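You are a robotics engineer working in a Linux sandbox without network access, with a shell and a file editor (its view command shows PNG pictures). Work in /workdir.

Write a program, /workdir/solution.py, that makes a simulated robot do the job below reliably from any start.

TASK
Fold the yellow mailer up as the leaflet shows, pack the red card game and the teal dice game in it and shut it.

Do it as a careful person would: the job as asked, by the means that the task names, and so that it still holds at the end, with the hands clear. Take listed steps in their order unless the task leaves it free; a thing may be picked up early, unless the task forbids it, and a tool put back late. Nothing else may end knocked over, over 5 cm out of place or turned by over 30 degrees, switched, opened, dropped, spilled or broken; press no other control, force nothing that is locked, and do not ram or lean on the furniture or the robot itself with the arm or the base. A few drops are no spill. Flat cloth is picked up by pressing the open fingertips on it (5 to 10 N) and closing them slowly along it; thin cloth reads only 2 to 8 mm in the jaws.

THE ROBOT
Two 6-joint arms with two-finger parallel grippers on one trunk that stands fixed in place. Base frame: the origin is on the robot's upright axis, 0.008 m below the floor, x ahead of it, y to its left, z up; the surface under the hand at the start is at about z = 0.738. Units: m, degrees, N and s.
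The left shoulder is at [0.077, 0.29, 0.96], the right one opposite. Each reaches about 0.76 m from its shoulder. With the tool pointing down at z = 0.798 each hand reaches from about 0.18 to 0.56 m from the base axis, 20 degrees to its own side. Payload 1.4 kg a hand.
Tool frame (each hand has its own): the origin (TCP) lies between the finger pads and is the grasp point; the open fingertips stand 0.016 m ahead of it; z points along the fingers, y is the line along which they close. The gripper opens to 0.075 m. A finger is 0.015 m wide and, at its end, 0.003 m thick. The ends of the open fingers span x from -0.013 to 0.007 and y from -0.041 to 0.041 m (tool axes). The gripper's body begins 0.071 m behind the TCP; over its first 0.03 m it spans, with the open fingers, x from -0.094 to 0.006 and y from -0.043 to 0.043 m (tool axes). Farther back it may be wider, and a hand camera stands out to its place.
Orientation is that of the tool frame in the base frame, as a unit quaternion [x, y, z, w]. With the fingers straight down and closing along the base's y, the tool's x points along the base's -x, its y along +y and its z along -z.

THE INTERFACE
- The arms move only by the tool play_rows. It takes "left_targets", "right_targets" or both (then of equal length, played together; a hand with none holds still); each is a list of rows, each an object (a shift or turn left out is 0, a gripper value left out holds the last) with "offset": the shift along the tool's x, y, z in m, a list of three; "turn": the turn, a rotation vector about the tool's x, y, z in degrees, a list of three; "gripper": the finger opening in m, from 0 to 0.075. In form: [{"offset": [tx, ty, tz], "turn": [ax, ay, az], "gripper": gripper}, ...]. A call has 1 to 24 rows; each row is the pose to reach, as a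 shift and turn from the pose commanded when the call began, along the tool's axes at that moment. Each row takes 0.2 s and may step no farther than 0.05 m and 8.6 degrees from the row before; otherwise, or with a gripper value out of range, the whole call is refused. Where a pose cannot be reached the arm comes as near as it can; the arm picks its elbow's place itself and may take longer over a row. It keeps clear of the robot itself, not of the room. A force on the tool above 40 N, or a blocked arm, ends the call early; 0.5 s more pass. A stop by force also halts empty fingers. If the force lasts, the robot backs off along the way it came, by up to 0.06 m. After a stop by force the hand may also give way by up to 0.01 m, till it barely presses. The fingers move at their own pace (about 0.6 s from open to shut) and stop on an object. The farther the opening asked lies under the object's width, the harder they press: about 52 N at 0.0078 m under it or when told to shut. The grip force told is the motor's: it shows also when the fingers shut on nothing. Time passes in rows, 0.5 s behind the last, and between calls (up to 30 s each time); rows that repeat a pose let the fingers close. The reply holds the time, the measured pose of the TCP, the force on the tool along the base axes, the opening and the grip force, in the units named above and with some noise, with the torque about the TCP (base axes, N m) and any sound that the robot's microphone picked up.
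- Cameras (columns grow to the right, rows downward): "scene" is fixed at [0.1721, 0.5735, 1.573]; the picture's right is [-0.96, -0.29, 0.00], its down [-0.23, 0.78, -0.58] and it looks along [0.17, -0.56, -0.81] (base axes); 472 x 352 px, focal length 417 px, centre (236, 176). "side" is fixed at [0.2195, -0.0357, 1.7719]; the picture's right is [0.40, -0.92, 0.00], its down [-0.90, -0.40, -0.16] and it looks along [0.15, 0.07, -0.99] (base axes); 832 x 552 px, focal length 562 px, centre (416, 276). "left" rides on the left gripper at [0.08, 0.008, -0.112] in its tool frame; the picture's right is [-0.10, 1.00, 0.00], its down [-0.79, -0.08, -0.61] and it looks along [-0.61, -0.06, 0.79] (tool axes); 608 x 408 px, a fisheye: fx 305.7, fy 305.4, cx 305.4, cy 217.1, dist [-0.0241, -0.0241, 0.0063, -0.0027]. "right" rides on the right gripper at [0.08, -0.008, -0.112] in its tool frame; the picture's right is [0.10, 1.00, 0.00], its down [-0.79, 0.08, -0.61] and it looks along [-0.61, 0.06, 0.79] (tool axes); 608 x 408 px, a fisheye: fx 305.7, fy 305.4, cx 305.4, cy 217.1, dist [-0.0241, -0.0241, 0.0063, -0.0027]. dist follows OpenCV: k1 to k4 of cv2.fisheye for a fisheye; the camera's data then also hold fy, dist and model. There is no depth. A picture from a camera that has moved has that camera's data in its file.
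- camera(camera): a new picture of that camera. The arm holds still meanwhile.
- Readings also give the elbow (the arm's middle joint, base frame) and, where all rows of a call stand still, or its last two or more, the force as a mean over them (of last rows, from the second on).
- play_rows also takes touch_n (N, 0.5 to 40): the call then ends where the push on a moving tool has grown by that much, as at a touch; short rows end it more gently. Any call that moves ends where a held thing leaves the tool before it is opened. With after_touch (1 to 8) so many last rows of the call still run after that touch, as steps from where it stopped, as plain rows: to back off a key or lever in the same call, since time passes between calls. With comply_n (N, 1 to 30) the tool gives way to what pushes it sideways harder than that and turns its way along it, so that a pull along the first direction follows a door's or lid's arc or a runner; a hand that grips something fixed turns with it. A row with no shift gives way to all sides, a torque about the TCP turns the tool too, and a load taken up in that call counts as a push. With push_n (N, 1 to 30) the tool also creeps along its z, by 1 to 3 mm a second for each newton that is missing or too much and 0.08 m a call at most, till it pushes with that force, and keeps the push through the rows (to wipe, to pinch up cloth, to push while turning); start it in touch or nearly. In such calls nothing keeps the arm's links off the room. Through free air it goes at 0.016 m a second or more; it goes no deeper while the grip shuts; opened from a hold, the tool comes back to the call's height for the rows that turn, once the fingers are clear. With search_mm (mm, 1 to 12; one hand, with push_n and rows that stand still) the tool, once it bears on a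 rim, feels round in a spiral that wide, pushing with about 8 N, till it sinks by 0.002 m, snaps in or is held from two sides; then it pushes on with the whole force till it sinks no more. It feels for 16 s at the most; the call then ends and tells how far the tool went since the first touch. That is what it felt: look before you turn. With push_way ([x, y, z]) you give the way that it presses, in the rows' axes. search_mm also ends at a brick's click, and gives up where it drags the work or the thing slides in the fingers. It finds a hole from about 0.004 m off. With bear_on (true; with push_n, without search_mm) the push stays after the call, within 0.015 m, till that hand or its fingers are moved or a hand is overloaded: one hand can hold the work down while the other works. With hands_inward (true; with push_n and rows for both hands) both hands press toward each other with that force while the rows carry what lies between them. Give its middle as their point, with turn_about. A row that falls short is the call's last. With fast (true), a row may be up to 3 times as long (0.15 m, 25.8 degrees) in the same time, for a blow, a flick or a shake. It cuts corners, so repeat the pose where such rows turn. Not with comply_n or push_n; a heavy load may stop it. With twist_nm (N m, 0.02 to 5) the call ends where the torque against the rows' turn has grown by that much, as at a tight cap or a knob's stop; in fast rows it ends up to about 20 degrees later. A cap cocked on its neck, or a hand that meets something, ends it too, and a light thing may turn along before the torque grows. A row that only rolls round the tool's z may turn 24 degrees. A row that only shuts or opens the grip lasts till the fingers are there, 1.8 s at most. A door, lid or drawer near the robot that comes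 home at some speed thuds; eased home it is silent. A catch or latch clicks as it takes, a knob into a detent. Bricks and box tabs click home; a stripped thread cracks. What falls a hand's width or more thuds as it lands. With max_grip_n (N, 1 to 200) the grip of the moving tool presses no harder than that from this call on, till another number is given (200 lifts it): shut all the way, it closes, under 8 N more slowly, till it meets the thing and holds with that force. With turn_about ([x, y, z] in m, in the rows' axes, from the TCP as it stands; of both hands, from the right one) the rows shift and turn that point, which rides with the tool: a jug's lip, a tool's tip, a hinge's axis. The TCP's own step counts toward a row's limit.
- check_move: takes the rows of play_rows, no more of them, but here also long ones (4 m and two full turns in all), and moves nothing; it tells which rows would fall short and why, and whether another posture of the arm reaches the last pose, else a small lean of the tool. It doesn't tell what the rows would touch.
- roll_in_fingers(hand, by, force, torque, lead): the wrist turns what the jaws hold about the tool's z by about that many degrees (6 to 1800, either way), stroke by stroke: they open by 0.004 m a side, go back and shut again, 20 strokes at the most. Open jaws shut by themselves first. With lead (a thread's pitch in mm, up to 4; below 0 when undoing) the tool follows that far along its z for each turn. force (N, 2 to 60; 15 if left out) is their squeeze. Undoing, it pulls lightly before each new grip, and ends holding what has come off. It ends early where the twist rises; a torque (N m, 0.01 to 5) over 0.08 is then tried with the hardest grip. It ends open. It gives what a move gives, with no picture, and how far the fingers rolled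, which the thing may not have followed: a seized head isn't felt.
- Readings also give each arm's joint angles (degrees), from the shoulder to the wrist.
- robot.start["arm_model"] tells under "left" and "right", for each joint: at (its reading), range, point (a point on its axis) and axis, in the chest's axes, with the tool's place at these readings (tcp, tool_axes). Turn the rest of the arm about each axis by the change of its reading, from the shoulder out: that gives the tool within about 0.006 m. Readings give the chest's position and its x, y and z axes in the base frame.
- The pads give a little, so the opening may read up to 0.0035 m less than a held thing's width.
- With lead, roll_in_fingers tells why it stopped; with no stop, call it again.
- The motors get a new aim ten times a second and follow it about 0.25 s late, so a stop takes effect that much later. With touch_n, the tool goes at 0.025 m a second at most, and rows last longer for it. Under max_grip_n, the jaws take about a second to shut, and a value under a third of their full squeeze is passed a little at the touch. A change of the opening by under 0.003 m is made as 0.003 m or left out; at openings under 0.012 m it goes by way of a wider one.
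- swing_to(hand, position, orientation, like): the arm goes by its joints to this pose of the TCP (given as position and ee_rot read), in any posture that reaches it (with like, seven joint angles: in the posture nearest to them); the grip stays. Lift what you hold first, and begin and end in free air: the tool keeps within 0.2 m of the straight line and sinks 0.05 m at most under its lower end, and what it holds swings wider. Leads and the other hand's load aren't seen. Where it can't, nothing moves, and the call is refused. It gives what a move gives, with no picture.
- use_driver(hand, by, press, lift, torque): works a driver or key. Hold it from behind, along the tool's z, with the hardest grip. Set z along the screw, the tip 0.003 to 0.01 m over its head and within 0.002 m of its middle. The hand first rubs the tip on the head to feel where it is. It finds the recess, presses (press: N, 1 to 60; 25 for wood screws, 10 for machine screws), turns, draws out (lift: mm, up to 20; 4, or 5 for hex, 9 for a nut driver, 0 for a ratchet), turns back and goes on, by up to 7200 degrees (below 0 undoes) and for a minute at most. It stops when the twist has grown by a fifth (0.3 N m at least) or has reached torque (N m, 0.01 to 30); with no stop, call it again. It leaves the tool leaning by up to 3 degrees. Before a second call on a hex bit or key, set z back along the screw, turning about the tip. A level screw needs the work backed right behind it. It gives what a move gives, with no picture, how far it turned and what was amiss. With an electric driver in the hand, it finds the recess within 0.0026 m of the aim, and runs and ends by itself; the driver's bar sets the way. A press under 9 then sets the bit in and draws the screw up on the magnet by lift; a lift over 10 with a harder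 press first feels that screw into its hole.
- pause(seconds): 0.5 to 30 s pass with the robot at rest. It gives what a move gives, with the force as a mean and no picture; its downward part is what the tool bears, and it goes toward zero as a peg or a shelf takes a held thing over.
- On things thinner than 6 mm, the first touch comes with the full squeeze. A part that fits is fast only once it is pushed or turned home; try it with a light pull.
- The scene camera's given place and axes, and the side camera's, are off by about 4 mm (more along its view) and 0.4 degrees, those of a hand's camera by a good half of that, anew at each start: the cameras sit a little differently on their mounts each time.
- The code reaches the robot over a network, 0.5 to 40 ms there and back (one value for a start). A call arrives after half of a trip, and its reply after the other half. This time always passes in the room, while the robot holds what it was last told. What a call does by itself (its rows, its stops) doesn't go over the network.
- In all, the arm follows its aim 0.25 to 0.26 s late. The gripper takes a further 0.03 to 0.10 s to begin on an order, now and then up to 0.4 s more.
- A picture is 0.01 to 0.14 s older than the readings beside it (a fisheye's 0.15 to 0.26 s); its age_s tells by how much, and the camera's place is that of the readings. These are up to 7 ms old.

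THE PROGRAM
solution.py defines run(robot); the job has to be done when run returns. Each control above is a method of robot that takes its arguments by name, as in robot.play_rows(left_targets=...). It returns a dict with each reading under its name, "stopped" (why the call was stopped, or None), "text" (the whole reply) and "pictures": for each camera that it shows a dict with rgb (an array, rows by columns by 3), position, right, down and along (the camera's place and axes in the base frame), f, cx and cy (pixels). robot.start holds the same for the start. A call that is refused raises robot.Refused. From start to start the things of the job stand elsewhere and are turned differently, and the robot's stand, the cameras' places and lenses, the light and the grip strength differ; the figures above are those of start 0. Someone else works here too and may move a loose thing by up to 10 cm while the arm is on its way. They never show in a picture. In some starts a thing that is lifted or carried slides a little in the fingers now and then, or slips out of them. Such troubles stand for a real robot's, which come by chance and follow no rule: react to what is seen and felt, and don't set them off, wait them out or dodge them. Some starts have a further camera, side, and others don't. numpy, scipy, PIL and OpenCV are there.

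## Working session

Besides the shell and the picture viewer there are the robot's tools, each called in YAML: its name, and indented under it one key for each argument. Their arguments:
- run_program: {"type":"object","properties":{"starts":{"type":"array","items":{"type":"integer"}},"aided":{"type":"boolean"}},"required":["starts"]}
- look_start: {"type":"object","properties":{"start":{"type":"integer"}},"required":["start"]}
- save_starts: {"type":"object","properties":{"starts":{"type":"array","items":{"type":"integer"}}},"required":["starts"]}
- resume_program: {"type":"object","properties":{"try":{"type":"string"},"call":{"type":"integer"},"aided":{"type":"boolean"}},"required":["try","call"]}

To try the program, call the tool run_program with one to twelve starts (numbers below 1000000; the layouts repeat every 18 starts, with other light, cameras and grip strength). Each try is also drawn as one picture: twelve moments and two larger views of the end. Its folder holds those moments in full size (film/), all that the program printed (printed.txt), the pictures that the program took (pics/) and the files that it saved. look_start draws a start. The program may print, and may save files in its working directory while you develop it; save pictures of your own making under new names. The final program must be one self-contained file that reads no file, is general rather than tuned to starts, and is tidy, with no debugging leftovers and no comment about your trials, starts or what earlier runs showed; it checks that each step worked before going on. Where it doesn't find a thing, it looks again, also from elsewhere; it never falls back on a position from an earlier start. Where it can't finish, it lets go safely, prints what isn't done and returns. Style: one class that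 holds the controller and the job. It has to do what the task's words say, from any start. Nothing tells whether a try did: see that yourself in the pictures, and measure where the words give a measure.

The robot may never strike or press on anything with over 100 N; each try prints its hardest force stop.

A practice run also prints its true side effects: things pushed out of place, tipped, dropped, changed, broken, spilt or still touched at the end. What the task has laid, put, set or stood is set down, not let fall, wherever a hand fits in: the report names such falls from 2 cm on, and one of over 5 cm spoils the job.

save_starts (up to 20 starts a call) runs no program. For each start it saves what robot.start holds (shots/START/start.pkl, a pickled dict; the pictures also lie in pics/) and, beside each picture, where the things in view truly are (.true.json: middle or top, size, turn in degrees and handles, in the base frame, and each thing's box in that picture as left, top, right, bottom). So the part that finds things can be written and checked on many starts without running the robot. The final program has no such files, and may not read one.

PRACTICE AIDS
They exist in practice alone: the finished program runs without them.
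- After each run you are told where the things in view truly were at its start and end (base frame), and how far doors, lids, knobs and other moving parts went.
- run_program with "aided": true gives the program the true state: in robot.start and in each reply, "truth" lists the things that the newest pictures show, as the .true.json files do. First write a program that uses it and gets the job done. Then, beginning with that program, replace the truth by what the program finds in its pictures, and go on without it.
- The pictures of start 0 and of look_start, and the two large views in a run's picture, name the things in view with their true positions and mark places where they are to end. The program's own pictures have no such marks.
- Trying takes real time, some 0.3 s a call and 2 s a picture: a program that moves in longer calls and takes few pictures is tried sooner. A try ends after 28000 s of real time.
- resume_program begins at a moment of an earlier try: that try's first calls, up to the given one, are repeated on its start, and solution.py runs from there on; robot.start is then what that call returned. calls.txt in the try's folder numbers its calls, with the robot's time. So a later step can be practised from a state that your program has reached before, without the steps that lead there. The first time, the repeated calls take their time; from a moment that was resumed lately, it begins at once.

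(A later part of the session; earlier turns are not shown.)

```bash
cd /workdir && sed -n 1130,1520p solution.py
```

```text
        rest = self.angle('back ear', side)
        self.hold(-side)
        if rest < 40:
            self.stroke(side, lambda a: against(a) + at(0, 0, 0, *blend(a, {-50: (46, 1), 0: (44, -5), 45: (50, -3), 100: (48, 30)})),
                        rest - 25, 105, 50)
            rest = 50
        self.stroke(side, lambda a: against(a) + at(0, 0, 0, np.interp(a, (90, 150), (38, 45)), 22, 90), rest - 20, 170, 70)
        self.square(side, 'back')

    def crease_front_ear(self, side):
        """Bend a front ear far in with one finger, while the other one backs the wall."""
        def against(a):
            flat = at(-79 - 5 * ramp(a, 20, 80), EAR_HINGE + 45, -3.5, force=1.5 * ramp(a, rest, rest + 15) * Z)
            point = swung(swung(flat, 'front ear', a), 'front', 87)
            gap = max(point[0] + np.interp(a, (100, 140), (80, 69)), 0)
            tilt, pitch = blend(a, {10: (34, 16), 65: (45, 7), 160: (47, 3)})
            return point + at(3 - 6 * ramp(a, 0, 180), 0, 0, tilt, pitch, 90, gap, 1)

        rest = self.angle('front ear', side)
        self.hold(-side)
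        self.stroke(side, against, rest - 28, 170, 65)
        self.square(side, 'front')

    def stroke(self, side, path, first, last, back):
        """Reach in from the side, bend a panel along its path, and leave outward and upward."""
        def outside(point, up):
            return unloaded(point) + at(0, 172 - point[1], up)

        entry = outside(path(first), 15) if first > -72 else unloaded(path(first)) + at(0, 0, 55)
        self.hover({side: entry})
        self.go({side: [entry, path(first)]}, step=12)
        self.bend(side, path, first, last, back, 16)
        self.go({side: [outside(self.target(side), 30), outside(self.target(side), 55)]})

    def square(self, side, wall):
        """Push the front or back wall upright again after the work on its ear has left it leaning out."""
        point = at(-102, 66, -4, 45, 12, 90) if wall == 'front' else at(97, 78, -6, 66, -3)
        if self.angle('outer', -side) < 80:
            self.stroke(side, lambda a: swung(point + pushing(w=1.8 * ramp(a, 70, 88)), wall, a), 52, 94, 68)
        self.rise(-side, height=80)

    def roll_wall(self, side):
        """Bring a side wall up, stroke its inner half down with the fingers astride the wall, and seat its tabs."""
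        def astride(height):
            tilt, gap, down = blend(height, {24: (0, 30, 3), 35: (8, 23, 7), 53: (30, 24, 7)})
            return at(-4, HALF_WIDTH + CARD / 2, height, tilt, 26, 0, gap, 1, (0, -3, -down / (1 + sprung)))

        self.hold(-side)
        sprung = self.angle('outer', side) > 35 and self.angle('top', side) + self.angle('inner', side) > 70
        (self.refold_wall if sprung else self.curl_wall)(side)
        self.go({side: [astride(53)]}, step=8)
        self.bend(side, astride, 53, 25, stride=7, dwell=4)
        if self.where(side)[2] > 35:
            raise RuntimeError('a side wall would not roll over')
        self.seat_tabs(side)

    def curl_wall(self, side):
        """Raise a side wall by its edge, ease off, and curl it over the ears by pressing close to its stiff, narrow top."""
        def against(outer, top, inner, place, tilt, pitch, gap, push, pull):
            point = swung(swung(swung(at(-4, place, -3, force=(0, pull, push)), 'inner', inner), 'top', top), 'outer', outer)
            return point + at(0, 0, 0, tilt, pitch, 0, gap, -1)

        def lifted(a):
            return against(*blend(a, {10: (0, 0, 10, 206, 38, 0, 0, 0.5, -0.5), 55: (16, 6, 33, 197, 54, 0, 5, 1.2, -0.9),
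                                      132: (86, 8, 38, 190, 42, 18, 31, 1.7, -0.6)}))

        def curled(a):
            return against(*blend(a, {50: (20, 0, 30, 175, 54, 7, 16, 0, 0), 75: (45, 0, 30, 175, 50, 12, 31, 0.3, 0),
                                      132: (86, 8, 38, 175, 37, 20, 31, 2.4, 0), 146: (90, 15, 41, 175, 33, 24, 31, 5, 2),
                                      182: (90, 47, 45, 175, 30, 26, 31, 6, 3)}))

        if self.angle('outer', side) < 35:
            under = standing(np.r_[-4, 205, 1, lifted(10)[3:]])
            self.hover({side: under + at(0, 23, 0)}, 50)
            self.go({side: [under + at(0, 23, 14), under + at(0, 22, 0), under + pushing(v=-0.5)]}, step=8)
            self.steer(side, map(lifted, (25, 45, 65, 85, 105, 120, 132)))
            self.go({side: [unloaded(lifted(a)) for a in (110, 85, 65)]}, step=15)
        else:
            self.hover({side: curled(50) + at(0, 15, 0)})
        self.go({side: [curled(50)], -side: [self.pin + pushing(v=-3)]}, step=12)
        if not self.bend(side, curled, 50, 182, stride=10):
            raise RuntimeError('a side wall would not rise')

    def refold_wall(self, side):
        """Set a wall that has sprung back upright and press its top right over, as the tabs only go in after that."""
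        def behind(a):
            return swung(at(-15, 143, -3, 58, 12, 0, 50, 1, 3 * ramp(a, rest - 10, 90) * Z), 'outer', a)

        rest, rim = self.angle('outer', side), at(-15, HALF_WIDTH + CARD, 52, 72, 8, 0, 20, 1, -3 * Y)
        self.hover({side: behind(rest - 20)})
        self.go({side: [behind(rest - 20)]}, step=12)
        self.bend(side, behind, rest - 20, 92)
        self.steer(side, [rim + at(0, 0, 0, gap=20), rim])
        self.go({side: [rim + at(0, 0, -7), rim + at(0, 0, -7, force=(0, -2, -26))]}, step=6)
        self.wait(8)
        self.go({side: [rim]}, step=8)

    def seat_tabs(self, side):
        """Pinch the rolled wall flat, then stroke it down in a grip so light that the tabs can drop into their slots."""
        pinch = at(max(self.where(side)[0], -7), 90, 20, 0, 24, 0, 9.5)
        for force in (0, 7.5, 5, 7.5, 5, 10):
            self.go({side: [np.r_[pinch[:6], self.gap[side], pinch[7:]]]})
            with contextlib.suppress(RuntimeError):
                if force:
                    self.grip(force, side)
                flat = self.read_gap(side) < 10.5
                if not flat:
                    self.jaws(pinch[6] - 3.2, side)
                    self.jaws(pinch[6], side)
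                pull = 4 if flat else 7.5
                self.go({side: [pinch + at(0, 0, -0.7 * down, force=(1.5, pull, -down)) for down in (0, 12)],
                         -side: [self.pin + pushing(v=pull - 2.5)]}, step=6)
            self.go({side: [pinch + at(0, 0, -7)], -side: [self.pin]})
            self.jaws(30 if self.clicks else 16, side)
            if self.clicks:
                break
        self.go({side: [at(-30, 88, 80, 0, 26, 0, 30), at(-40, 150, 110, 15, 20, 0, 30)]}, step=12)
        self.rise(-side, height=80)

    def latch_wall(self, side):
        """For a wall that stands but hasn't clicked: press on its top, and failing that take it between the fingers again."""
        self.hold_rim(side, 12)
        for _ in range(4):
            if not self.clicks:
                self.go({side: [self.target(side, -1) + pushing(w=-5)]}, step=6)
        self.rise(side, height=45, out=10)
        if not self.clicks:
            self.hold(-side)
            self.go({side: [at(-40, 150, 110, 15, 20, 0, 40), at(-20, 90, 80, 0, 26, 0, 40)]})
            self.settle(side, within=2)
            self.go({side: [at(-5, 90, 40, 0, 24, 0, 34)]}, step=8)
            self.seat_tabs(side)

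    def pinch(self, side, grasp, lid):
        """Take a flap of the lid between the pads, and bring the lid to this angle. grasp is for an upright lid."""
        held = turned(grasp, *LID_CREASE, lid)
        entry = np.r_[turned(grasp, *LID_CREASE, self.angle('lid'))[:3], held[3:]]
        self.go({side: [withdrawn(entry, 110, 70), withdrawn(entry, 60, 70)]})
        self.go({side: [withdrawn(entry, 0, 70)]}, step=12)
        self.grip(45, side)
        if self.read_gap(side) < 1.2:
            raise RuntimeError('a flap of the lid was missed')
        self.go({side: [held]}, step=10)
        self.state[FOLD['lid']] = lid

    def let_go(self, side, gap=40.0, distance=70.0):
        self.jaws(gap, side)
        self.go({side: [withdrawn(self.target(side), distance)]}, step=15)

    def crease_wing(self, side):
        """Turn a wing in, then squeeze it almost flat against the lid, so that it springs back to square."""
        def against(a):
            point = turned(at(67, 120, 137, 68, 0, 90, force=-3.5 * ramp(a, 48, 105) * X), *WING_CREASE, a, 0)
            gap = np.interp(a, (95, 130), (78, 69)) - point[0]
            return turned(np.r_[point[:6], max(gap, 26), -1, 0, point[9:]], *LID_CREASE, -4)

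        tuck, wing = at(64, 48, 203, 65, 0, 90, CARD, force=-2 * Z), at(64, 96, 133, 60, 0, 90, CARD)
        rest = self.angle('wing', side)
        self.pinch(-side, tuck + at(0, 0, 0, pitch=2, yaw=4), -4)
        if rest < 42:
            self.pinch(side, turned(wing, *WING_CREASE, rest), -4)
            self.go({side: [turned(turned(wing, *WING_CREASE, a), *LID_CREASE, -4) for a in (45, 70, 90, 108, 85, 62)]})
            self.let_go(side)
        self.go({side: [withdrawn(against(20), 45) - at(30, 0, 0), withdrawn(against(20), 30), against(20)]})
        wipe = [against(a) for a in range(30, 151, 10)]
        self.go({side: wipe, -side: [self.target(-side) + pushing(v=point[9]) for point in wipe]}, step=7)
        self.jaws(10, side)
        self.jaws(OPEN, side)
        free = turned(at(72, 55, 137, 68, 0, 90, OPEN, 1), *LID_CREASE, -4)
        self.go({side: [free, withdrawn(free, 110)]}, step=15)
        self.go({-side: [unloaded(turned(tuck, *LID_CREASE, -15, 0.6))]}, step=10)
        self.let_go(-side)

    def hold_rim(self, side, force=17.0):
        """Pin the tray by the top of a side wall: the lower finger feels for the wall, the upper one presses."""
        rim = at(-15, 88, 71, 72, 8, 0, 20, -1)
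        self.go({side: [rim + at(0, 55, 30), rim + at(0, 20, 0)]})
        self.settle(side)
        self.go({side: [rim, rim + at(0, 0, -7), rim + at(0, 0, -7, force=-force * Z)]}, step=6)

    def crease_tuck(self, side):
        """Turn the tuck flap forward while the lid leans back under it."""
        tuck = at(64, -12, 203, 55, 0, 90, CARD)
        self.hold_rim(-side)
        self.pinch(side, tuck, 0)
        self.go({side: [turned(turned(tuck, *TUCK_CREASE, a), *LID_CREASE, lid)
                        for a, lid in ((30, -6), (60, -18), (85, -28), (105, -38), (128, -48), (100, -36), (76, -22))]})
        self.let_go(side)
        self.rise(-side, height=25, out=10)

    def shut_lid(self, side):
        """Draw the lid down by its tuck, pinch that in with the fingers astride its crease, and press the lid home."""
        def on_lid(lid, press):
            return turned(at(HALF_DEPTH + 2, -38, HEIGHT + 83, 25, 0, 90, 0, 1, -press * X), *LID_CREASE, lid, 0)

        def on_tuck(lid, tuck, astride=False):
            normal = (40 * ramp(tuck, rest - 2, rest + 4) + 2.5 * max(tuck - rest, 0)) / 32
            lever, across = polar(LID_LENGTH, tuck)
            torque = 190 * ramp(lid, start - 10, start + 45) * (normal > 0) - normal * (32 + lever)
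            point = at(HALF_DEPTH + 2, -38, HEIGHT + LID_LENGTH + 36 - 4 * ramp(lid, 0, 45),
                       force=(-normal, 0, 0 if astride else torque / across))
            point = turned(turned(point, *TUCK_CREASE, tuck, 0), *LID_CREASE, lid, 0)
            if not astride:
                return point + at(0, 0, 0, *blend(lid, {0: (42, 22), 25: (34, 22), 55: (25, 5)}), 90, 58, -1)
            other = on_lid(lid, max(torque, 0) / 83)
            span, _, climb = (other - point)[:3] / [1, 1, np.cos(np.radians(25))]
            return point + at(0, 0, 0, 25, np.degrees(np.arctan2(climb, span)), 90, np.hypot(span, climb), -1, other[8:])

        rest, start = self.angle('tuck'), self.angle('lid')
        self.hold_rim(-side)
        above = on_tuck(start, rest - 30)
        self.go({side: [above + at(-20, 150, 30), above + at(0, 0, 25), above]})
        self.settle(side, within=2)
        course = [on_tuck(start, rest)] + [on_tuck(lid, rest + 20) for lid in np.arange(54, start + 2, -8)[::-1]]
        course += [on_tuck(*angles, True) for angles in ((55, 92), (55, 102), (56, 112), (58, 120), (62, 122), (66, 122), (70, 120))]
        if not self.steer(side, course):
            raise RuntimeError('the tuck could not be steered in')
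        for lid, press, pitch, gap in ((72, 3.5, 10, 52), (80, 4.5, 0, OPEN), (90, 5, 0, OPEN), (90, 13, 0, OPEN)):
            self.go({side: [on_lid(lid, press) + at(0, 0, 0, pitch=pitch, gap=gap)]}, step=6)
        self.rise(side, height=110)
        self.rise(-side, out=10)

    def grasp_for(self, side, game):
        """The waypoint at which a hand takes a game across its narrow way, with its wrist least twisted."""
        options = []
        for half in (0, 180):
            lying = game['pose'] @ pose(turn(Z, half))
            options.append(tool_at(side, lying, at(0, 0, max(5 - game['size'][2] / 2, game['size'][2] / 2 - 19), pitch=28)))
        return waypoint_of(side, self.frame, min(options, key=lambda tool: abs(arm_joints(side, tool)[5] + 10)), OPEN)

    def approach(self, side, colour):
        """Hover over a game until it is seen clearly and has stayed in place; a poor view is tried again at a slant."""
        game, slant = self.games[colour], 0
        for _ in range(4):
            self.hover({side: self.grasp_for(side, game) + at(0, 0, 0, slant, -slant)}, 70 + game['size'][2])
            seen = self.sight_game(*self.snap(side), colour)
            if not seen or (seen['misfit'] > 3.5 and not slant):
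                slant = 18
            elif np.linalg.norm(seen['pose'][:3, 3] - game['pose'][:3, 3]) < 8:
                return seen
            else:
                game = seen
        raise RuntimeError('a game is no longer where it was')

    def pack(self, colour):
        """Take a game and set it down in its half of the tray."""
        self.find_games(colour)
        side = LEFT if self.games[colour]['pose'][1, 3] > self.state[1] else RIGHT
        taken = [carry(np.linalg.inv(self.frame), self.games[other]['pose'][:3, 3])[1] for other in self.packed - {colour}]
        half = -np.sign(taken[0]) if taken else side
        self.park(-side)
        game = self.approach(side, colour)
        grasp = self.grasp_for(side, game)
        self.go({side: [grasp + at(0, 0, 35)]}, step=15)
        self.settle(side, within=2)
        self.go({side: [grasp]}, step=8)
        if self.where(side)[2] > grasp[2] + 9:
            raise RuntimeError('the fingers came down on a game')
        self.grip(14, side)
        grasp[6] = self.read_gap(side)
        bed = at(4, 33 * half * side, grasp[2] + CARD, 0, 28, 0, grasp[6])
        beside = np.r_[-15, np.clip(grasp[1], bed[1], 190), bed[2] + 75, (grasp[3:] + 2 * bed[3:]) / 3]
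        for point in (grasp + at(0, 0, 78), beside, bed + at(-4, 0, 75), bed + at(-4, 0, 40), bed + at(0, 0, 6)):
            if abs(self.read_gap(side) - game['size'][1]) > 7:
                raise RuntimeError('a game is not in the fingers')
            self.go({side: [point]}, step=12)
            self.settle(side, within=3)
        self.go({side: [bed, bed + pushing(w=-3), bed]}, step=5)
        self.jaws(bed[6] + 11, side)
        self.rise(side, height=85)

    def check_games(self, newest):
        """Look into the tray, and note which games lie flat in it, clear of the wings' and the tuck's way."""
        wanted, self.packed = self.packed | {newest}, set()
        for side, ahead in ((self.near, -90), (-self.near, -60)):
            if self.packed == wanted:
                break
            self.park(-side)
            view, = self.take_views({side: carry(self.frame, [(ahead, 35 * side, 265), (5, 0, 20)])})
            self.park(side)
            for colour in wanted - self.packed:
                game = self.sight_game(view, colour)
                if game:
                    self.games[colour] = game
                    corners = carry(game['pose'], CUBE * game['size'])
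                    if game['size'][2] < HEIGHT - CARD and self.in_tray(corners - 6 * self.frame[:3, 0], 4):
                        self.packed.add(colour)

    def insist(self, what, done, action, expected):
        """Do a step and look at what came of it, until done(tries so far) is true."""
        for tries in range(6):
            if done(tries):
                return
            self.attempt(action)
            self.look(expected)
            if what in GAMES:
                self.check_games(what)
        if not done(6):
            raise RuntimeError(f'no success with {what}')

    def fold(self, least, expected, action, *arguments):
        """Repeat an action until the first of the expected folds has reached the least angle, or nearly so after many tries."""
        name = next(iter(expected))
        self.insist(name, lambda tries: self.state[FOLD[name]] >= least - 4 * ramp(tries, 1, 3),
                    lambda: action(*arguments), expected)

    def raise_ends(self):
        """Raise the front and back walls.

        The flat blank reaches from the table's edge almost to the leaflet. So it is pushed farther back only once
        its lid is up, its front edge is nipped well inside or beyond the table's edge, and it is drawn away from
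        the leaflet again before a hand has to get behind it.
        """
        start = self.state[0]
        self.ahead = max(385, start - 52)
        self.drawn_in = np.clip(start + 45, 365, self.ahead)
        if start > 415:
            self.make_room(self.ahead, *HAND)
        side = LEFT if carry(self.frame, [230, 0, 0])[1] > 0 else RIGHT
        self.fold(12, {('wing', side): 17}, self.nick, side, at(197, 75, CARD, pitch=36, finger=-1), 57, 42)
        self.fold(24, {'back': 33, 'lid': 0, ('wing', side): 19}, self.lift_lid, side)
        self.make_room(max(392, start + 45) if start < 415 else min(self.ahead, start - 32), *HAND)
        near = self.near
        self.fold(11, {'front': 17}, self.nick, near, at(-56, 50, CARD, 24, 0, 90, finger=1), 67, 44)
        self.make_room(self.ahead, *HAND)
        self.fold(85, {'front': 88, ('front ear', LEFT): -19, ('front ear', RIGHT): -19}, self.crease_front, -near)
        ears = [FOLD['front ear', side] for side in HAND]
        self.state[ears] = self.state[ears].min()  # both splay alike, and one that is seen edge-on reads too straight
        self.make_room(self.drawn_in, *HAND)
        near = self.near
        self.fold(85, {'back': 86, 'lid': -26, ('back ear', LEFT): -37, ('back ear', RIGHT): -37, ('wing', near): 7},
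                  self.crease_back, near)

    def raise_sides(self):
        for side in HAND:
            self.fold(12, {('inner', side): 18}, self.nick, side, at(-10, 149, CARD, pitch=17, finger=-1), 66, 44)
        near = self.near
        for side in (-near, near):
            self.make_room(self.drawn_in, side)
            self.fold(76, {('back ear', side): 87, 'back': 88, 'lid': -26}, self.crease_back_ear, side)
            self.fold(76, {('front ear', side): 87, 'front': 88}, self.crease_front_ear, side)
            self.lock_wall(side)

    def lock_wall(self, side):
        """Roll a side wall over its ears, until it is seen to stand and its tabs have been heard to click."""
        def stands():
            return self.angle('outer', side) > 80

        self.clicks = 0
        self.insist(('outer', side), lambda tries: stands() and (self.clicks or tries > 3),
                    lambda: (self.latch_wall if stands() else self.roll_wall)(side),
                    {(name, side): LATCHED[name] for name in ('outer', 'top', 'inner')})
        if not self.clicks:
            print(f'Not done: the {HAND[side]} wall stands, but its tabs were not heard to click home.')

    def pack_games(self):
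        self.make_room(self.ahead)
        for colour in 2 * list(GAMES):  # the second round puts right a game that the other one has shifted
            self.insist(colour, lambda _: colour in self.packed, lambda: self.pack(colour), {})

    def close(self):
        for side in HAND:
            self.fold(76, {('wing', side): 88, 'lid': -18, 'tuck': 6}, self.crease_wing, side)
        near = self.near
        self.fold(45, {'tuck': 62, 'lid': -20}, self.crease_tuck, near)
        self.fold(80, {'lid': 90, 'tuck': 90}, self.shut_lid, near)

    def survey(self):
        self.calibrate()
        self.find_games(*GAMES)
        self.look()

    def run(self):
        steps = {'finding the things': self.survey, 'raising the front and back walls': self.raise_ends,
                 'rolling the side walls': self.raise_sides, 'packing the games': self.pack_games, 'shutting the lid': self.close}
        for done, step in enumerate(steps.values()):
            try:
                step()
            except (RuntimeError, self.robot.Refused) as trouble:
                self.back_off()
                print(f'Gave up: {trouble}. Not done: {", ".join(list(steps)[done:])}.')
                return
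        print('The mailer is folded, packed and shut.')


def run(robot):
    MailerJob(robot).run()
```

run_program:
  starts: [107,108,109,111,112,113,114,115,116,117]
  aided: false

```text
start 107: the program ran to its end; ended at 1023 s after 637 calls; force stops 1, the hardest at 40 N; side effects: none; picture: runs/103_start107/film.png
truly, at the start (base frame, m): yellow mailer middle [0.345, -0.143, 0.722], turned -96.0 degrees; red card game middle [0.391, 0.204, 0.731], turned -30.0 degrees; yellow mailer inside top [0.349, -0.143, 0.723], turned -96.0 degrees; teal dice game middle [0.336, -0.41, 0.732], turned -85.0 degrees; yellow mailer left front ear middle [0.265, -0.015, 0.722], turned to -0.0 degrees (shut 90.0, open 0.0); yellow mailer left wall top middle [0.361, 0.012, 0.722], turned to 0.0 degrees (shut 90.0, open 0.0); yellow mailer left outer wall middle [0.357, -0.02, 0.722], turned to 0.0 degrees (shut 90.0, open 0.0); yellow mailer left inner wall middle [0.364, 0.045, 0.722], turned to 0.0 degrees (shut 90.0, open 0.0); yellow mailer right wall top middle [0.329, -0.298, 0.722], turned to 0.0 degrees (shut 90.0, open 0.0); yellow mailer right outer wall middle [0.333, -0.265, 0.722], turned to 0.0 degrees (shut 90.0, open 0.0); yellow mailer right inner wall middle [0.326, -0.33, 0.722], turned to 0.0 degrees (shut 90.0, open 0.0); yellow mailer front wall middle [0.252, -0.133, 0.722], turned to 0.0 degrees (shut 90.0, open 0.0); yellow mailer right front ear middle [0.241, -0.251, 0.722], turned to -0.0 degrees (shut 90.0, open 0.0); yellow mailer right back ear middle [0.425, -0.27, 0.722], turned to 0.0 degrees (shut 90.0, open 0.0); yellow mailer left back ear middle [0.449, -0.034, 0.722], turned to 0.0 degrees (shut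 90.0, open 0.0); yellow mailer back wall middle [0.438, -0.152, 0.722], turned to -0.0 degrees (shut 90.0, open 0.0)
truly, at the end (base frame, m): yellow mailer middle [0.397, -0.026, 0.722], turned -93.0 degrees; red card game middle [0.407, 0.006, 0.734], turned -4.0 degrees; yellow mailer inside top [0.401, -0.026, 0.723], turned -93.0 degrees; teal dice game middle [0.4, -0.058, 0.735], turned -3.0 degrees; yellow mailer right wall top middle [0.391, -0.116, 0.781], turned to 80.9 degrees (shut 90.0, open 0.0); yellow mailer left wall top middle [0.402, 0.064, 0.781], turned to 83.2 degrees (shut 90.0, open 0.0); yellow mailer right lid wing middle [0.392, -0.108, 0.757], turned to 89.6 degrees (shut 90.0, open 0.0); yellow mailer right outer wall middle [0.391, -0.119, 0.752], turned to 89.6 degrees (shut 90.0, open 0.0); yellow mailer right inner wall middle [0.392, -0.112, 0.753], turned to 98.3 degrees (shut 90.0, open 0.0); yellow mailer left front ear middle [0.366, 0.066, 0.75], turned to 89.6 degrees (shut 90.0, open 0.0); yellow mailer right front ear middle [0.356, -0.114, 0.75], turned to 89.6 degrees (shut 90.0, open 0.0); yellow mailer left lid wing middle [0.401, 0.055, 0.757], turned to 91.3 degrees (shut 90.0, open 0.0); yellow mailer left outer wall middle [0.402, 0.067, 0.752], turned to 89.6 degrees (shut 90.0, open 0.0); yellow mailer left inner wall middle [0.402, 0.06, 0.753], turned to 96.1 degrees (shut 90.0, open 0.0); yellow mailer lid middle [0.397, -0.026, 0.779], turned to 91.0 degrees (shut 90.0, open 0.0); yellow mailer left back ear middle [0.437, 0.062, 0.75], turned to 89.6 degrees (shut 90.0, open 0.0)
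truly, parts that move: yellow mailer left front ear turns from 90 (shut) to 0 (open) degrees: -0 at the start, -54 to 164.7 on the way, 89.6 at the end; yellow mailer left wall top turns from 90 (shut) to 0 (open) degrees: 0 at the start, -1 to 99.3 on the way, 83.2 at the end; yellow mailer left outer wall turns from 90 (shut) to 0 (open) degrees: 0 at the start, -0.4 to 90.6 on the way, 89.6 at the end; yellow mailer left inner wall turns from 90 (shut) to 0 (open) degrees: 0 at the start, 0 to 110.2 on the way, 96.1 at the end; yellow mailer right wall top turns from 90 (shut) to 0 (open) degrees: 0 at the start, -1 to 98.5 on the way, 80.9 at the end; yellow mailer right outer wall turns from 90 (shut) to 0 (open) degrees: 0 at the start, 0 to 90.5 on the way, 89.6 at the end; yellow mailer right inner wall turns from 90 (shut) to 0 (open) degrees: 0 at the start, -0.1 to 110 on the way, 98.3 at the end; yellow mailer front wall turns from 90 (shut) to 0 (open) degrees: 0 at the start, 0 to 153.5 on the way, 89.3 at the end
The mailer is folded, packed and shut.

start 108: the program ran to its end; ended at 1006 s after 629 calls; force stops 0; side effects: none; picture: runs/103_start108/film.png
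truly, at the start (base frame, m): yellow mailer middle [0.271, -0.002, 0.732], turned -89.0 degrees; red card game middle [0.365, 0.346, 0.742], turned 164.0 degrees; yellow mailer inside top [0.275, -0.002, 0.734], turned -89.0 degrees; teal dice game middle [0.354, -0.275, 0.743], turned -86.0 degrees; yellow mailer right back ear middle [0.365, -0.119, 0.732], turned to 0.0 degrees (shut 90.0, open 0.0); yellow mailer left back ear middle [0.361, 0.118, 0.732], turned to 0.0 degrees (shut 90.0, open 0.0); yellow mailer left inner wall middle [0.267, 0.186, 0.732], turned to 0.0 degrees (shut 90.0, open 0.0); yellow mailer left wall top middle [0.268, 0.153, 0.732], turned to 0.0 degrees (shut 90.0, open 0.0); yellow mailer right wall top middle [0.274, -0.158, 0.732], turned to 0.0 degrees (shut 90.0, open 0.0); yellow mailer right outer wall middle [0.273, -0.125, 0.732], turned to 0.0 degrees (shut 90.0, open 0.0); yellow mailer right inner wall middle [0.274, -0.191, 0.732], turned to 0.0 degrees (shut 90.0, open 0.0); yellow mailer left outer wall middle [0.268, 0.121, 0.732], turned to 0.0 degrees (shut 90.0, open 0.0); yellow mailer right lid wing middle [0.46, -0.103, 0.732], turned to 0.0 degrees (shut 90.0, open 0.0); yellow mailer left lid wing middle [0.456, 0.105, 0.732], turned to 0.0 degrees (shut 90.0, open 0.0); yellow mailer back wall middle [0.364, -0.001, 0.732], turned to -0.0 degrees (shut 90.0, open 0.0); yellow mailer lid middle [0.456, 0.001, 0.732], turned to -0.0 degrees (shut 90.0, open 0.0)
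truly, at the end (base frame, m): yellow mailer middle [0.357, 0.008, 0.732], turned -94.0 degrees; red card game middle [0.368, 0.038, 0.745], turned 175.0 degrees; yellow mailer inside top [0.361, 0.008, 0.734], turned -94.0 degrees; teal dice game middle [0.362, -0.026, 0.746], turned 177.0 degrees; yellow mailer left wall top middle [0.363, 0.098, 0.791], turned to 84.4 degrees (shut 90.0, open 0.0); yellow mailer right wall top middle [0.351, -0.082, 0.791], turned to 85.2 degrees (shut 90.0, open 0.0); yellow mailer left front ear middle [0.328, 0.101, 0.761], turned to 89.6 degrees (shut 90.0, open 0.0); yellow mailer left lid wing middle [0.363, 0.09, 0.767], turned to 91.8 degrees (shut 90.0, open 0.0); yellow mailer left outer wall middle [0.363, 0.102, 0.762], turned to 89.6 degrees (shut 90.0, open 0.0); yellow mailer left inner wall middle [0.363, 0.095, 0.763], turned to 94.9 degrees (shut 90.0, open 0.0); yellow mailer right outer wall middle [0.351, -0.085, 0.762], turned to 89.5 degrees (shut 90.0, open 0.0); yellow mailer right lid wing middle [0.352, -0.07, 0.767], turned to 98.4 degrees (shut 90.0, open 0.0); yellow mailer right inner wall middle [0.351, -0.078, 0.763], turned to 94.1 degrees (shut 90.0, open 0.0); yellow mailer right back ear middle [0.386, -0.084, 0.76], turned to 89.6 degrees (shut 90.0, open 0.0); yellow mailer right front ear middle [0.315, -0.079, 0.761], turned to 89.6 degrees (shut 90.0, open 0.0); yellow mailer lid middle [0.358, 0.008, 0.789], turned to 91.5 degrees (shut 90.0, open 0.0)
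truly, parts that move: yellow mailer right back ear turns from 90 (shut) to 0 (open) degrees: 0 at the start, -76.8 to 165.1 on the way, 89.6 at the end; yellow mailer left back ear turns from 90 (shut) to 0 (open) degrees: 0 at the start, -76.8 to 171 on the way, 89.6 at the end; yellow mailer left inner wall turns from 90 (shut) to 0 (open) degrees: 0 at the start, -0.1 to 98.8 on the way, 94.9 at the end; yellow mailer left wall top turns from 90 (shut) to 0 (open) degrees: 0 at the start, -1.1 to 99.4 on the way, 84.4 at the end; yellow mailer right wall top turns from 90 (shut) to 0 (open) degrees: 0 at the start, -0.9 to 98.9 on the way, 85.2 at the end; yellow mailer right outer wall turns from 90 (shut) to 0 (open) degrees: 0 at the start, -0.6 to 90.5 on the way, 89.5 at the end; yellow mailer right inner wall turns from 90 (shut) to 0 (open) degrees: 0 at the start, 0 to 97.7 on the way, 94.1 at the end; yellow mailer left outer wall turns from 90 (shut) to 0 (open) degrees: 0 at the start, -0.1 to 90.5 on the way, 89.6 at the end
The mailer is folded, packed and shut.

start 109: the program ran to its end; ended at 1046 s after 657 calls; force stops 0; side effects: none; picture: runs/103_start109/film.png
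truly, at the start (base frame, m): yellow mailer middle [0.399, 0.04, 0.738], turned -83.0 degrees; red card game middle [0.463, 0.343, 0.748], turned -125.0 degrees; yellow mailer inside top [0.403, 0.04, 0.74], turned -83.0 degrees; teal dice game middle [0.468, -0.292, 0.749], turned -99.0 degrees; yellow mailer right front ear middle [0.321, -0.089, 0.738], turned to -0.0 degrees (shut 90.0, open 0.0); yellow mailer left wall top middle [0.38, 0.194, 0.738], turned to 0.0 degrees (shut 90.0, open 0.0); yellow mailer left outer wall middle [0.384, 0.162, 0.738], turned to 0.0 degrees (shut 90.0, open 0.0); yellow mailer left inner wall middle [0.376, 0.226, 0.738], turned to 0.0 degrees (shut 90.0, open 0.0); yellow mailer left front ear middle [0.293, 0.146, 0.738], turned to -0.0 degrees (shut 90.0, open 0.0); yellow mailer right outer wall middle [0.413, -0.083, 0.738], turned to 0.0 degrees (shut 90.0, open 0.0); yellow mailer right wall top middle [0.417, -0.115, 0.738], turned to 0.0 degrees (shut 90.0, open 0.0); yellow mailer right inner wall middle [0.421, -0.147, 0.738], turned to 0.0 degrees (shut 90.0, open 0.0); yellow mailer left back ear middle [0.476, 0.168, 0.738], turned to 0.0 degrees (shut 90.0, open 0.0); yellow mailer front wall middle [0.306, 0.029, 0.738], turned to 0.0 degrees (shut 90.0, open 0.0); yellow mailer back wall middle [0.492, 0.051, 0.738], turned to -0.0 degrees (shut 90.0, open 0.0); yellow mailer right back ear middle [0.504, -0.067, 0.738], turned to 0.0 degrees (shut 90.0, open 0.0)
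truly, at the end (base frame, m): yellow mailer middle [0.391, 0.002, 0.738], turned -93.0 degrees; yellow mailer inside top [0.395, 0.001, 0.74], turned -93.0 degrees; teal dice game middle [0.398, -0.031, 0.752], turned 178.0 degrees; yellow mailer right wall top middle [0.386, -0.088, 0.798], turned to 83.6 degrees (shut 90.0, open 0.0); yellow mailer left wall top middle [0.395, 0.092, 0.798], turned to 80.7 degrees (shut 90.0, open 0.0); yellow mailer right outer wall middle [0.386, -0.092, 0.768], turned to 89.6 degrees (shut 90.0, open 0.0); yellow mailer right lid wing middle [0.386, -0.077, 0.773], turned to 98.9 degrees (shut 90.0, open 0.0); yellow mailer left front ear middle [0.36, 0.094, 0.767], turned to 89.6 degrees (shut 90.0, open 0.0); yellow mailer right inner wall middle [0.386, -0.085, 0.769], turned to 95.7 degrees (shut 90.0, open 0.0); yellow mailer right back ear middle [0.421, -0.09, 0.766], turned to 89.6 degrees (shut 90.0, open 0.0); yellow mailer right front ear middle [0.35, -0.086, 0.767], turned to 89.6 degrees (shut 90.0, open 0.0); yellow mailer left lid wing middle [0.395, 0.082, 0.773], turned to 93.3 degrees (shut 90.0, open 0.0); yellow mailer left inner wall middle [0.395, 0.088, 0.769], turned to 98.5 degrees (shut 90.0, open 0.0); yellow mailer left outer wall middle [0.396, 0.095, 0.768], turned to 89.6 degrees (shut 90.0, open 0.0); yellow mailer lid middle [0.391, 0.002, 0.795], turned to 91.3 degrees (shut 90.0, open 0.0); yellow mailer left back ear middle [0.43, 0.09, 0.766], turned to 89.6 degrees (shut 90.0, open 0.0)
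truly, parts that move: yellow mailer right front ear turns from 90 (shut) to 0 (open) degrees: -0 at the start, -57.5 to 166.6 on the way, 89.6 at the end; yellow mailer left wall top turns from 90 (shut) to 0 (open) degrees: 0 at the start, -1.8 to 99.1 on the way, 80.7 at the end; yellow mailer left outer wall turns from 90 (shut) to 0 (open) degrees: 0 at the start, -0.2 to 90.5 on the way, 89.6 at the end; yellow mailer left inner wall turns from 90 (shut) to 0 (open) degrees: 0 at the start, -0.1 to 109.7 on the way, 98.5 at the end; yellow mailer left front ear turns from 90 (shut) to 0 (open) degrees: -0 at the start, -57.5 to 168.4 on the way, 89.6 at the end; yellow mailer right outer wall turns from 90 (shut) to 0 (open) degrees: 0 at the start, -0.8 to 90.5 on the way, 89.6 at the end; yellow mailer right wall top turns from 90 (shut) to 0 (open) degrees: 0 at the start, -1.4 to 99.4 on the way, 83.6 at the end; yellow mailer right inner wall turns from 90 (shut) to 0 (open) degrees: 0 at the start, 0 to 107.3 on the way, 95.7 at the end
The mailer is folded, packed and shut.

start 111: the program ran to its end; ended at 1027 s after 637 calls; force stops 1, the hardest at 40 N; side effects: none; picture: runs/103_start111/film.png
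truly, at the start (base frame, m): yellow mailer middle [0.369, -0.066, 0.729], turned -104.0 degrees; red card game middle [0.392, 0.307, 0.738], turned 127.0 degrees; yellow mailer inside top [0.372, -0.067, 0.73], turned -104.0 degrees; teal dice game middle [0.482, -0.372, 0.739], turned -94.0 degrees; yellow mailer left front ear middle [0.307, 0.071, 0.729], turned to -0.0 degrees (shut 90.0, open 0.0); yellow mailer front wall middle [0.278, -0.044, 0.729], turned to 0.0 degrees (shut 90.0, open 0.0); yellow mailer left outer wall middle [0.398, 0.053, 0.729], turned to 0.0 degrees (shut 90.0, open 0.0); yellow mailer left wall top middle [0.405, 0.085, 0.729], turned to 0.0 degrees (shut 90.0, open 0.0); yellow mailer left inner wall middle [0.413, 0.117, 0.729], turned to 0.0 degrees (shut 90.0, open 0.0); yellow mailer right front ear middle [0.251, -0.159, 0.729], turned to -0.0 degrees (shut 90.0, open 0.0); yellow mailer left back ear middle [0.486, 0.027, 0.729], turned to 0.0 degrees (shut 90.0, open 0.0); yellow mailer back wall middle [0.46, -0.088, 0.729], turned to -0.0 degrees (shut 90.0, open 0.0); yellow mailer right inner wall middle [0.324, -0.249, 0.729], turned to 0.0 degrees (shut 90.0, open 0.0); yellow mailer right outer wall middle [0.339, -0.186, 0.729], turned to 0.0 degrees (shut 90.0, open 0.0); yellow mailer right wall top middle [0.332, -0.218, 0.729], turned to 0.0 degrees (shut 90.0, open 0.0); yellow mailer right back ear middle [0.43, -0.203, 0.729], turned to 0.0 degrees (shut 90.0, open 0.0)
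truly, at the end (base frame, m): yellow mailer middle [0.391, 0.007, 0.729], turned -93.0 degrees; red card game middle [0.401, 0.04, 0.741], turned 177.0 degrees; yellow mailer inside top [0.395, 0.007, 0.73], turned -93.0 degrees; teal dice game middle [0.397, -0.023, 0.742], turned 178.0 degrees; yellow mailer right wall top middle [0.386, -0.083, 0.788], turned to 88.2 degrees (shut 90.0, open 0.0); yellow mailer left wall top middle [0.395, 0.097, 0.788], turned to 81.9 degrees (shut 90.0, open 0.0); yellow mailer left front ear middle [0.359, 0.099, 0.757], turned to 89.6 degrees (shut 90.0, open 0.0); yellow mailer right lid wing middle [0.387, -0.074, 0.764], turned to 92.0 degrees (shut 90.0, open 0.0); yellow mailer right outer wall middle [0.386, -0.086, 0.759], turned to 89.5 degrees (shut 90.0, open 0.0); yellow mailer left lid wing middle [0.395, 0.088, 0.764], turned to 92.1 degrees (shut 90.0, open 0.0); yellow mailer right inner wall middle [0.386, -0.079, 0.759], turned to 91.1 degrees (shut 90.0, open 0.0); yellow mailer left outer wall middle [0.395, 0.101, 0.759], turned to 89.6 degrees (shut 90.0, open 0.0); yellow mailer left inner wall middle [0.395, 0.093, 0.76], turned to 97.3 degrees (shut 90.0, open 0.0); yellow mailer right back ear middle [0.421, -0.085, 0.757], turned to 89.6 degrees (shut 90.0, open 0.0); yellow mailer right front ear middle [0.351, -0.081, 0.757], turned to 89.6 degrees (shut 90.0, open 0.0); yellow mailer lid middle [0.392, 0.007, 0.786], turned to 91.5 degrees (shut 90.0, open 0.0)
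truly, parts that move: yellow mailer left front ear turns from 90 (shut) to 0 (open) degrees: -0 at the start, -55.2 to 167.4 on the way, 89.6 at the end; yellow mailer front wall turns from 90 (shut) to 0 (open) degrees: 0 at the start, 0 to 153.9 on the way, 89.3 at the end; yellow mailer left outer wall turns from 90 (shut) to 0 (open) degrees: 0 at the start, -0.6 to 90.5 on the way, 89.6 at the end; yellow mailer left wall top turns from 90 (shut) to 0 (open) degrees: 0 at the start, -1 to 99.2 on the way, 81.9 at the end; yellow mailer left inner wall turns from 90 (shut) to 0 (open) degrees: 0 at the start, 0 to 107.5 on the way, 97.3 at the end; yellow mailer right front ear turns from 90 (shut) to 0 (open) degrees: -0 at the start, -55.2 to 170.5 on the way, 89.6 at the end; yellow mailer left back ear turns from 90 (shut) to 0 (open) degrees: 0 at the start, -78.3 to 166.4 on the way, 89.6 at the end; yellow mailer back wall turns from 90 (shut) to 0 (open) degrees: -0 at the start, -0 to 152.8 on the way, 90.6 at the end
The mailer is folded, packed and shut.

start 112: the program ran to its end; ended at 1098 s after 708 calls; force stops 0; side effects: none; picture: runs/103_start112/film.png
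truly, at the start (base frame, m): yellow mailer middle [0.307, 0.066, 0.73], turned -93.0 degrees; red card game middle [0.342, 0.428, 0.739], turned -91.0 degrees; yellow mailer inside top [0.311, 0.066, 0.731], turned -93.0 degrees; teal dice game middle [0.405, -0.222, 0.74], turned 178.0 degrees; yellow mailer right wall top middle [0.298, -0.09, 0.73], turned to 0.0 degrees (shut 90.0, open 0.0); yellow mailer right outer wall middle [0.3, -0.057, 0.73], turned to 0.0 degrees (shut 90.0, open 0.0); yellow mailer right inner wall middle [0.296, -0.122, 0.73], turned to 0.0 degrees (shut 90.0, open 0.0); yellow mailer right back ear middle [0.392, -0.058, 0.73], turned to 0.0 degrees (shut 90.0, open 0.0); yellow mailer right front ear middle [0.208, -0.047, 0.73], turned to -0.0 degrees (shut 90.0, open 0.0); yellow mailer back wall middle [0.401, 0.06, 0.73], turned to -0.0 degrees (shut 90.0, open 0.0); yellow mailer right lid wing middle [0.488, -0.049, 0.73], turned to 0.0 degrees (shut 90.0, open 0.0); yellow mailer front wall middle [0.214, 0.071, 0.73], turned to 0.0 degrees (shut 90.0, open 0.0); yellow mailer lid middle [0.492, 0.055, 0.73], turned to 0.0 degrees (shut 90.0, open 0.0); yellow mailer left outer wall middle [0.314, 0.189, 0.73], turned to 0.0 degrees (shut 90.0, open 0.0); yellow mailer left back ear middle [0.406, 0.179, 0.73], turned to 0.0 degrees (shut 90.0, open 0.0); yellow mailer tuck flap middle [0.58, 0.05, 0.73], turned to -0.0 degrees (shut 90.0, open 0.0)
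truly, at the end (base frame, m): yellow mailer middle [0.356, 0.026, 0.73], turned -92.0 degrees; red card game middle [0.358, 0.061, 0.742], turned 178.0 degrees; yellow mailer inside top [0.36, 0.026, 0.731], turned -92.0 degrees; teal dice game middle [0.362, -0.009, 0.743], turned 179.0 degrees; yellow mailer left wall top middle [0.359, 0.116, 0.789], turned to 82.5 degrees (shut 90.0, open 0.0); yellow mailer right wall top middle [0.353, -0.064, 0.789], turned to 81.0 degrees (shut 90.0, open 0.0); yellow mailer left front ear middle [0.323, 0.117, 0.758], turned to 89.6 degrees (shut 90.0, open 0.0); yellow mailer left lid wing middle [0.359, 0.108, 0.764], turned to 89.6 degrees (shut 90.0, open 0.0); yellow mailer left inner wall middle [0.359, 0.112, 0.76], turned to 96.7 degrees (shut 90.0, open 0.0); yellow mailer left outer wall middle [0.359, 0.119, 0.759], turned to 89.6 degrees (shut 90.0, open 0.0); yellow mailer right lid wing middle [0.354, -0.055, 0.764], turned to 92.8 degrees (shut 90.0, open 0.0); yellow mailer right outer wall middle [0.353, -0.068, 0.759], turned to 89.6 degrees (shut 90.0, open 0.0); yellow mailer right inner wall middle [0.353, -0.061, 0.761], turned to 98.2 degrees (shut 90.0, open 0.0); yellow mailer lid middle [0.357, 0.026, 0.786], turned to 91.4 degrees (shut 90.0, open 0.0); yellow mailer right back ear middle [0.388, -0.065, 0.757], turned to 89.6 degrees (shut 90.0, open 0.0); yellow mailer right front ear middle [0.318, -0.063, 0.758], turned to 89.6 degrees (shut 90.0, open 0.0)
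truly, parts that move: yellow mailer right wall top turns from 90 (shut) to 0 (open) degrees: 0 at the start, -1 to 99.1 on the way, 81 at the end; yellow mailer right outer wall turns from 90 (shut) to 0 (open) degrees: 0 at the start, -0.3 to 90.6 on the way, 89.6 at the end; yellow mailer right inner wall turns from 90 (shut) to 0 (open) degrees: 0 at the start, 0 to 109.9 on the way, 98.2 at the end; yellow mailer right back ear turns from 90 (shut) to 0 (open) degrees: 0 at the start, -78.8 to 168.5 on the way, 89.6 at the end; yellow mailer right front ear turns from 90 (shut) to 0 (open) degrees: -0 at the start, -28.1 to 167.8 on the way, 89.6 at the end; yellow mailer back wall turns from 90 (shut) to 0 (open) degrees: -0 at the start, -0 to 162.8 on the way, 90.7 at the end; yellow mailer right lid wing turns from 90 (shut) to 0 (open) degrees: 0 at the start, 0 to 172 on the way, 92.8 at the end; yellow mailer front wall turns from 90 (shut) to 0 (open) degrees: 0 at the start, 0 to 147 on the way, 89.3 at the end
The mailer is folded, packed and shut.

start 113: the program ran to its end; ended at 1037 s after 649 calls; force stops 1, the hardest at 40 N; side effects: none; picture: runs/103_start113/film.png
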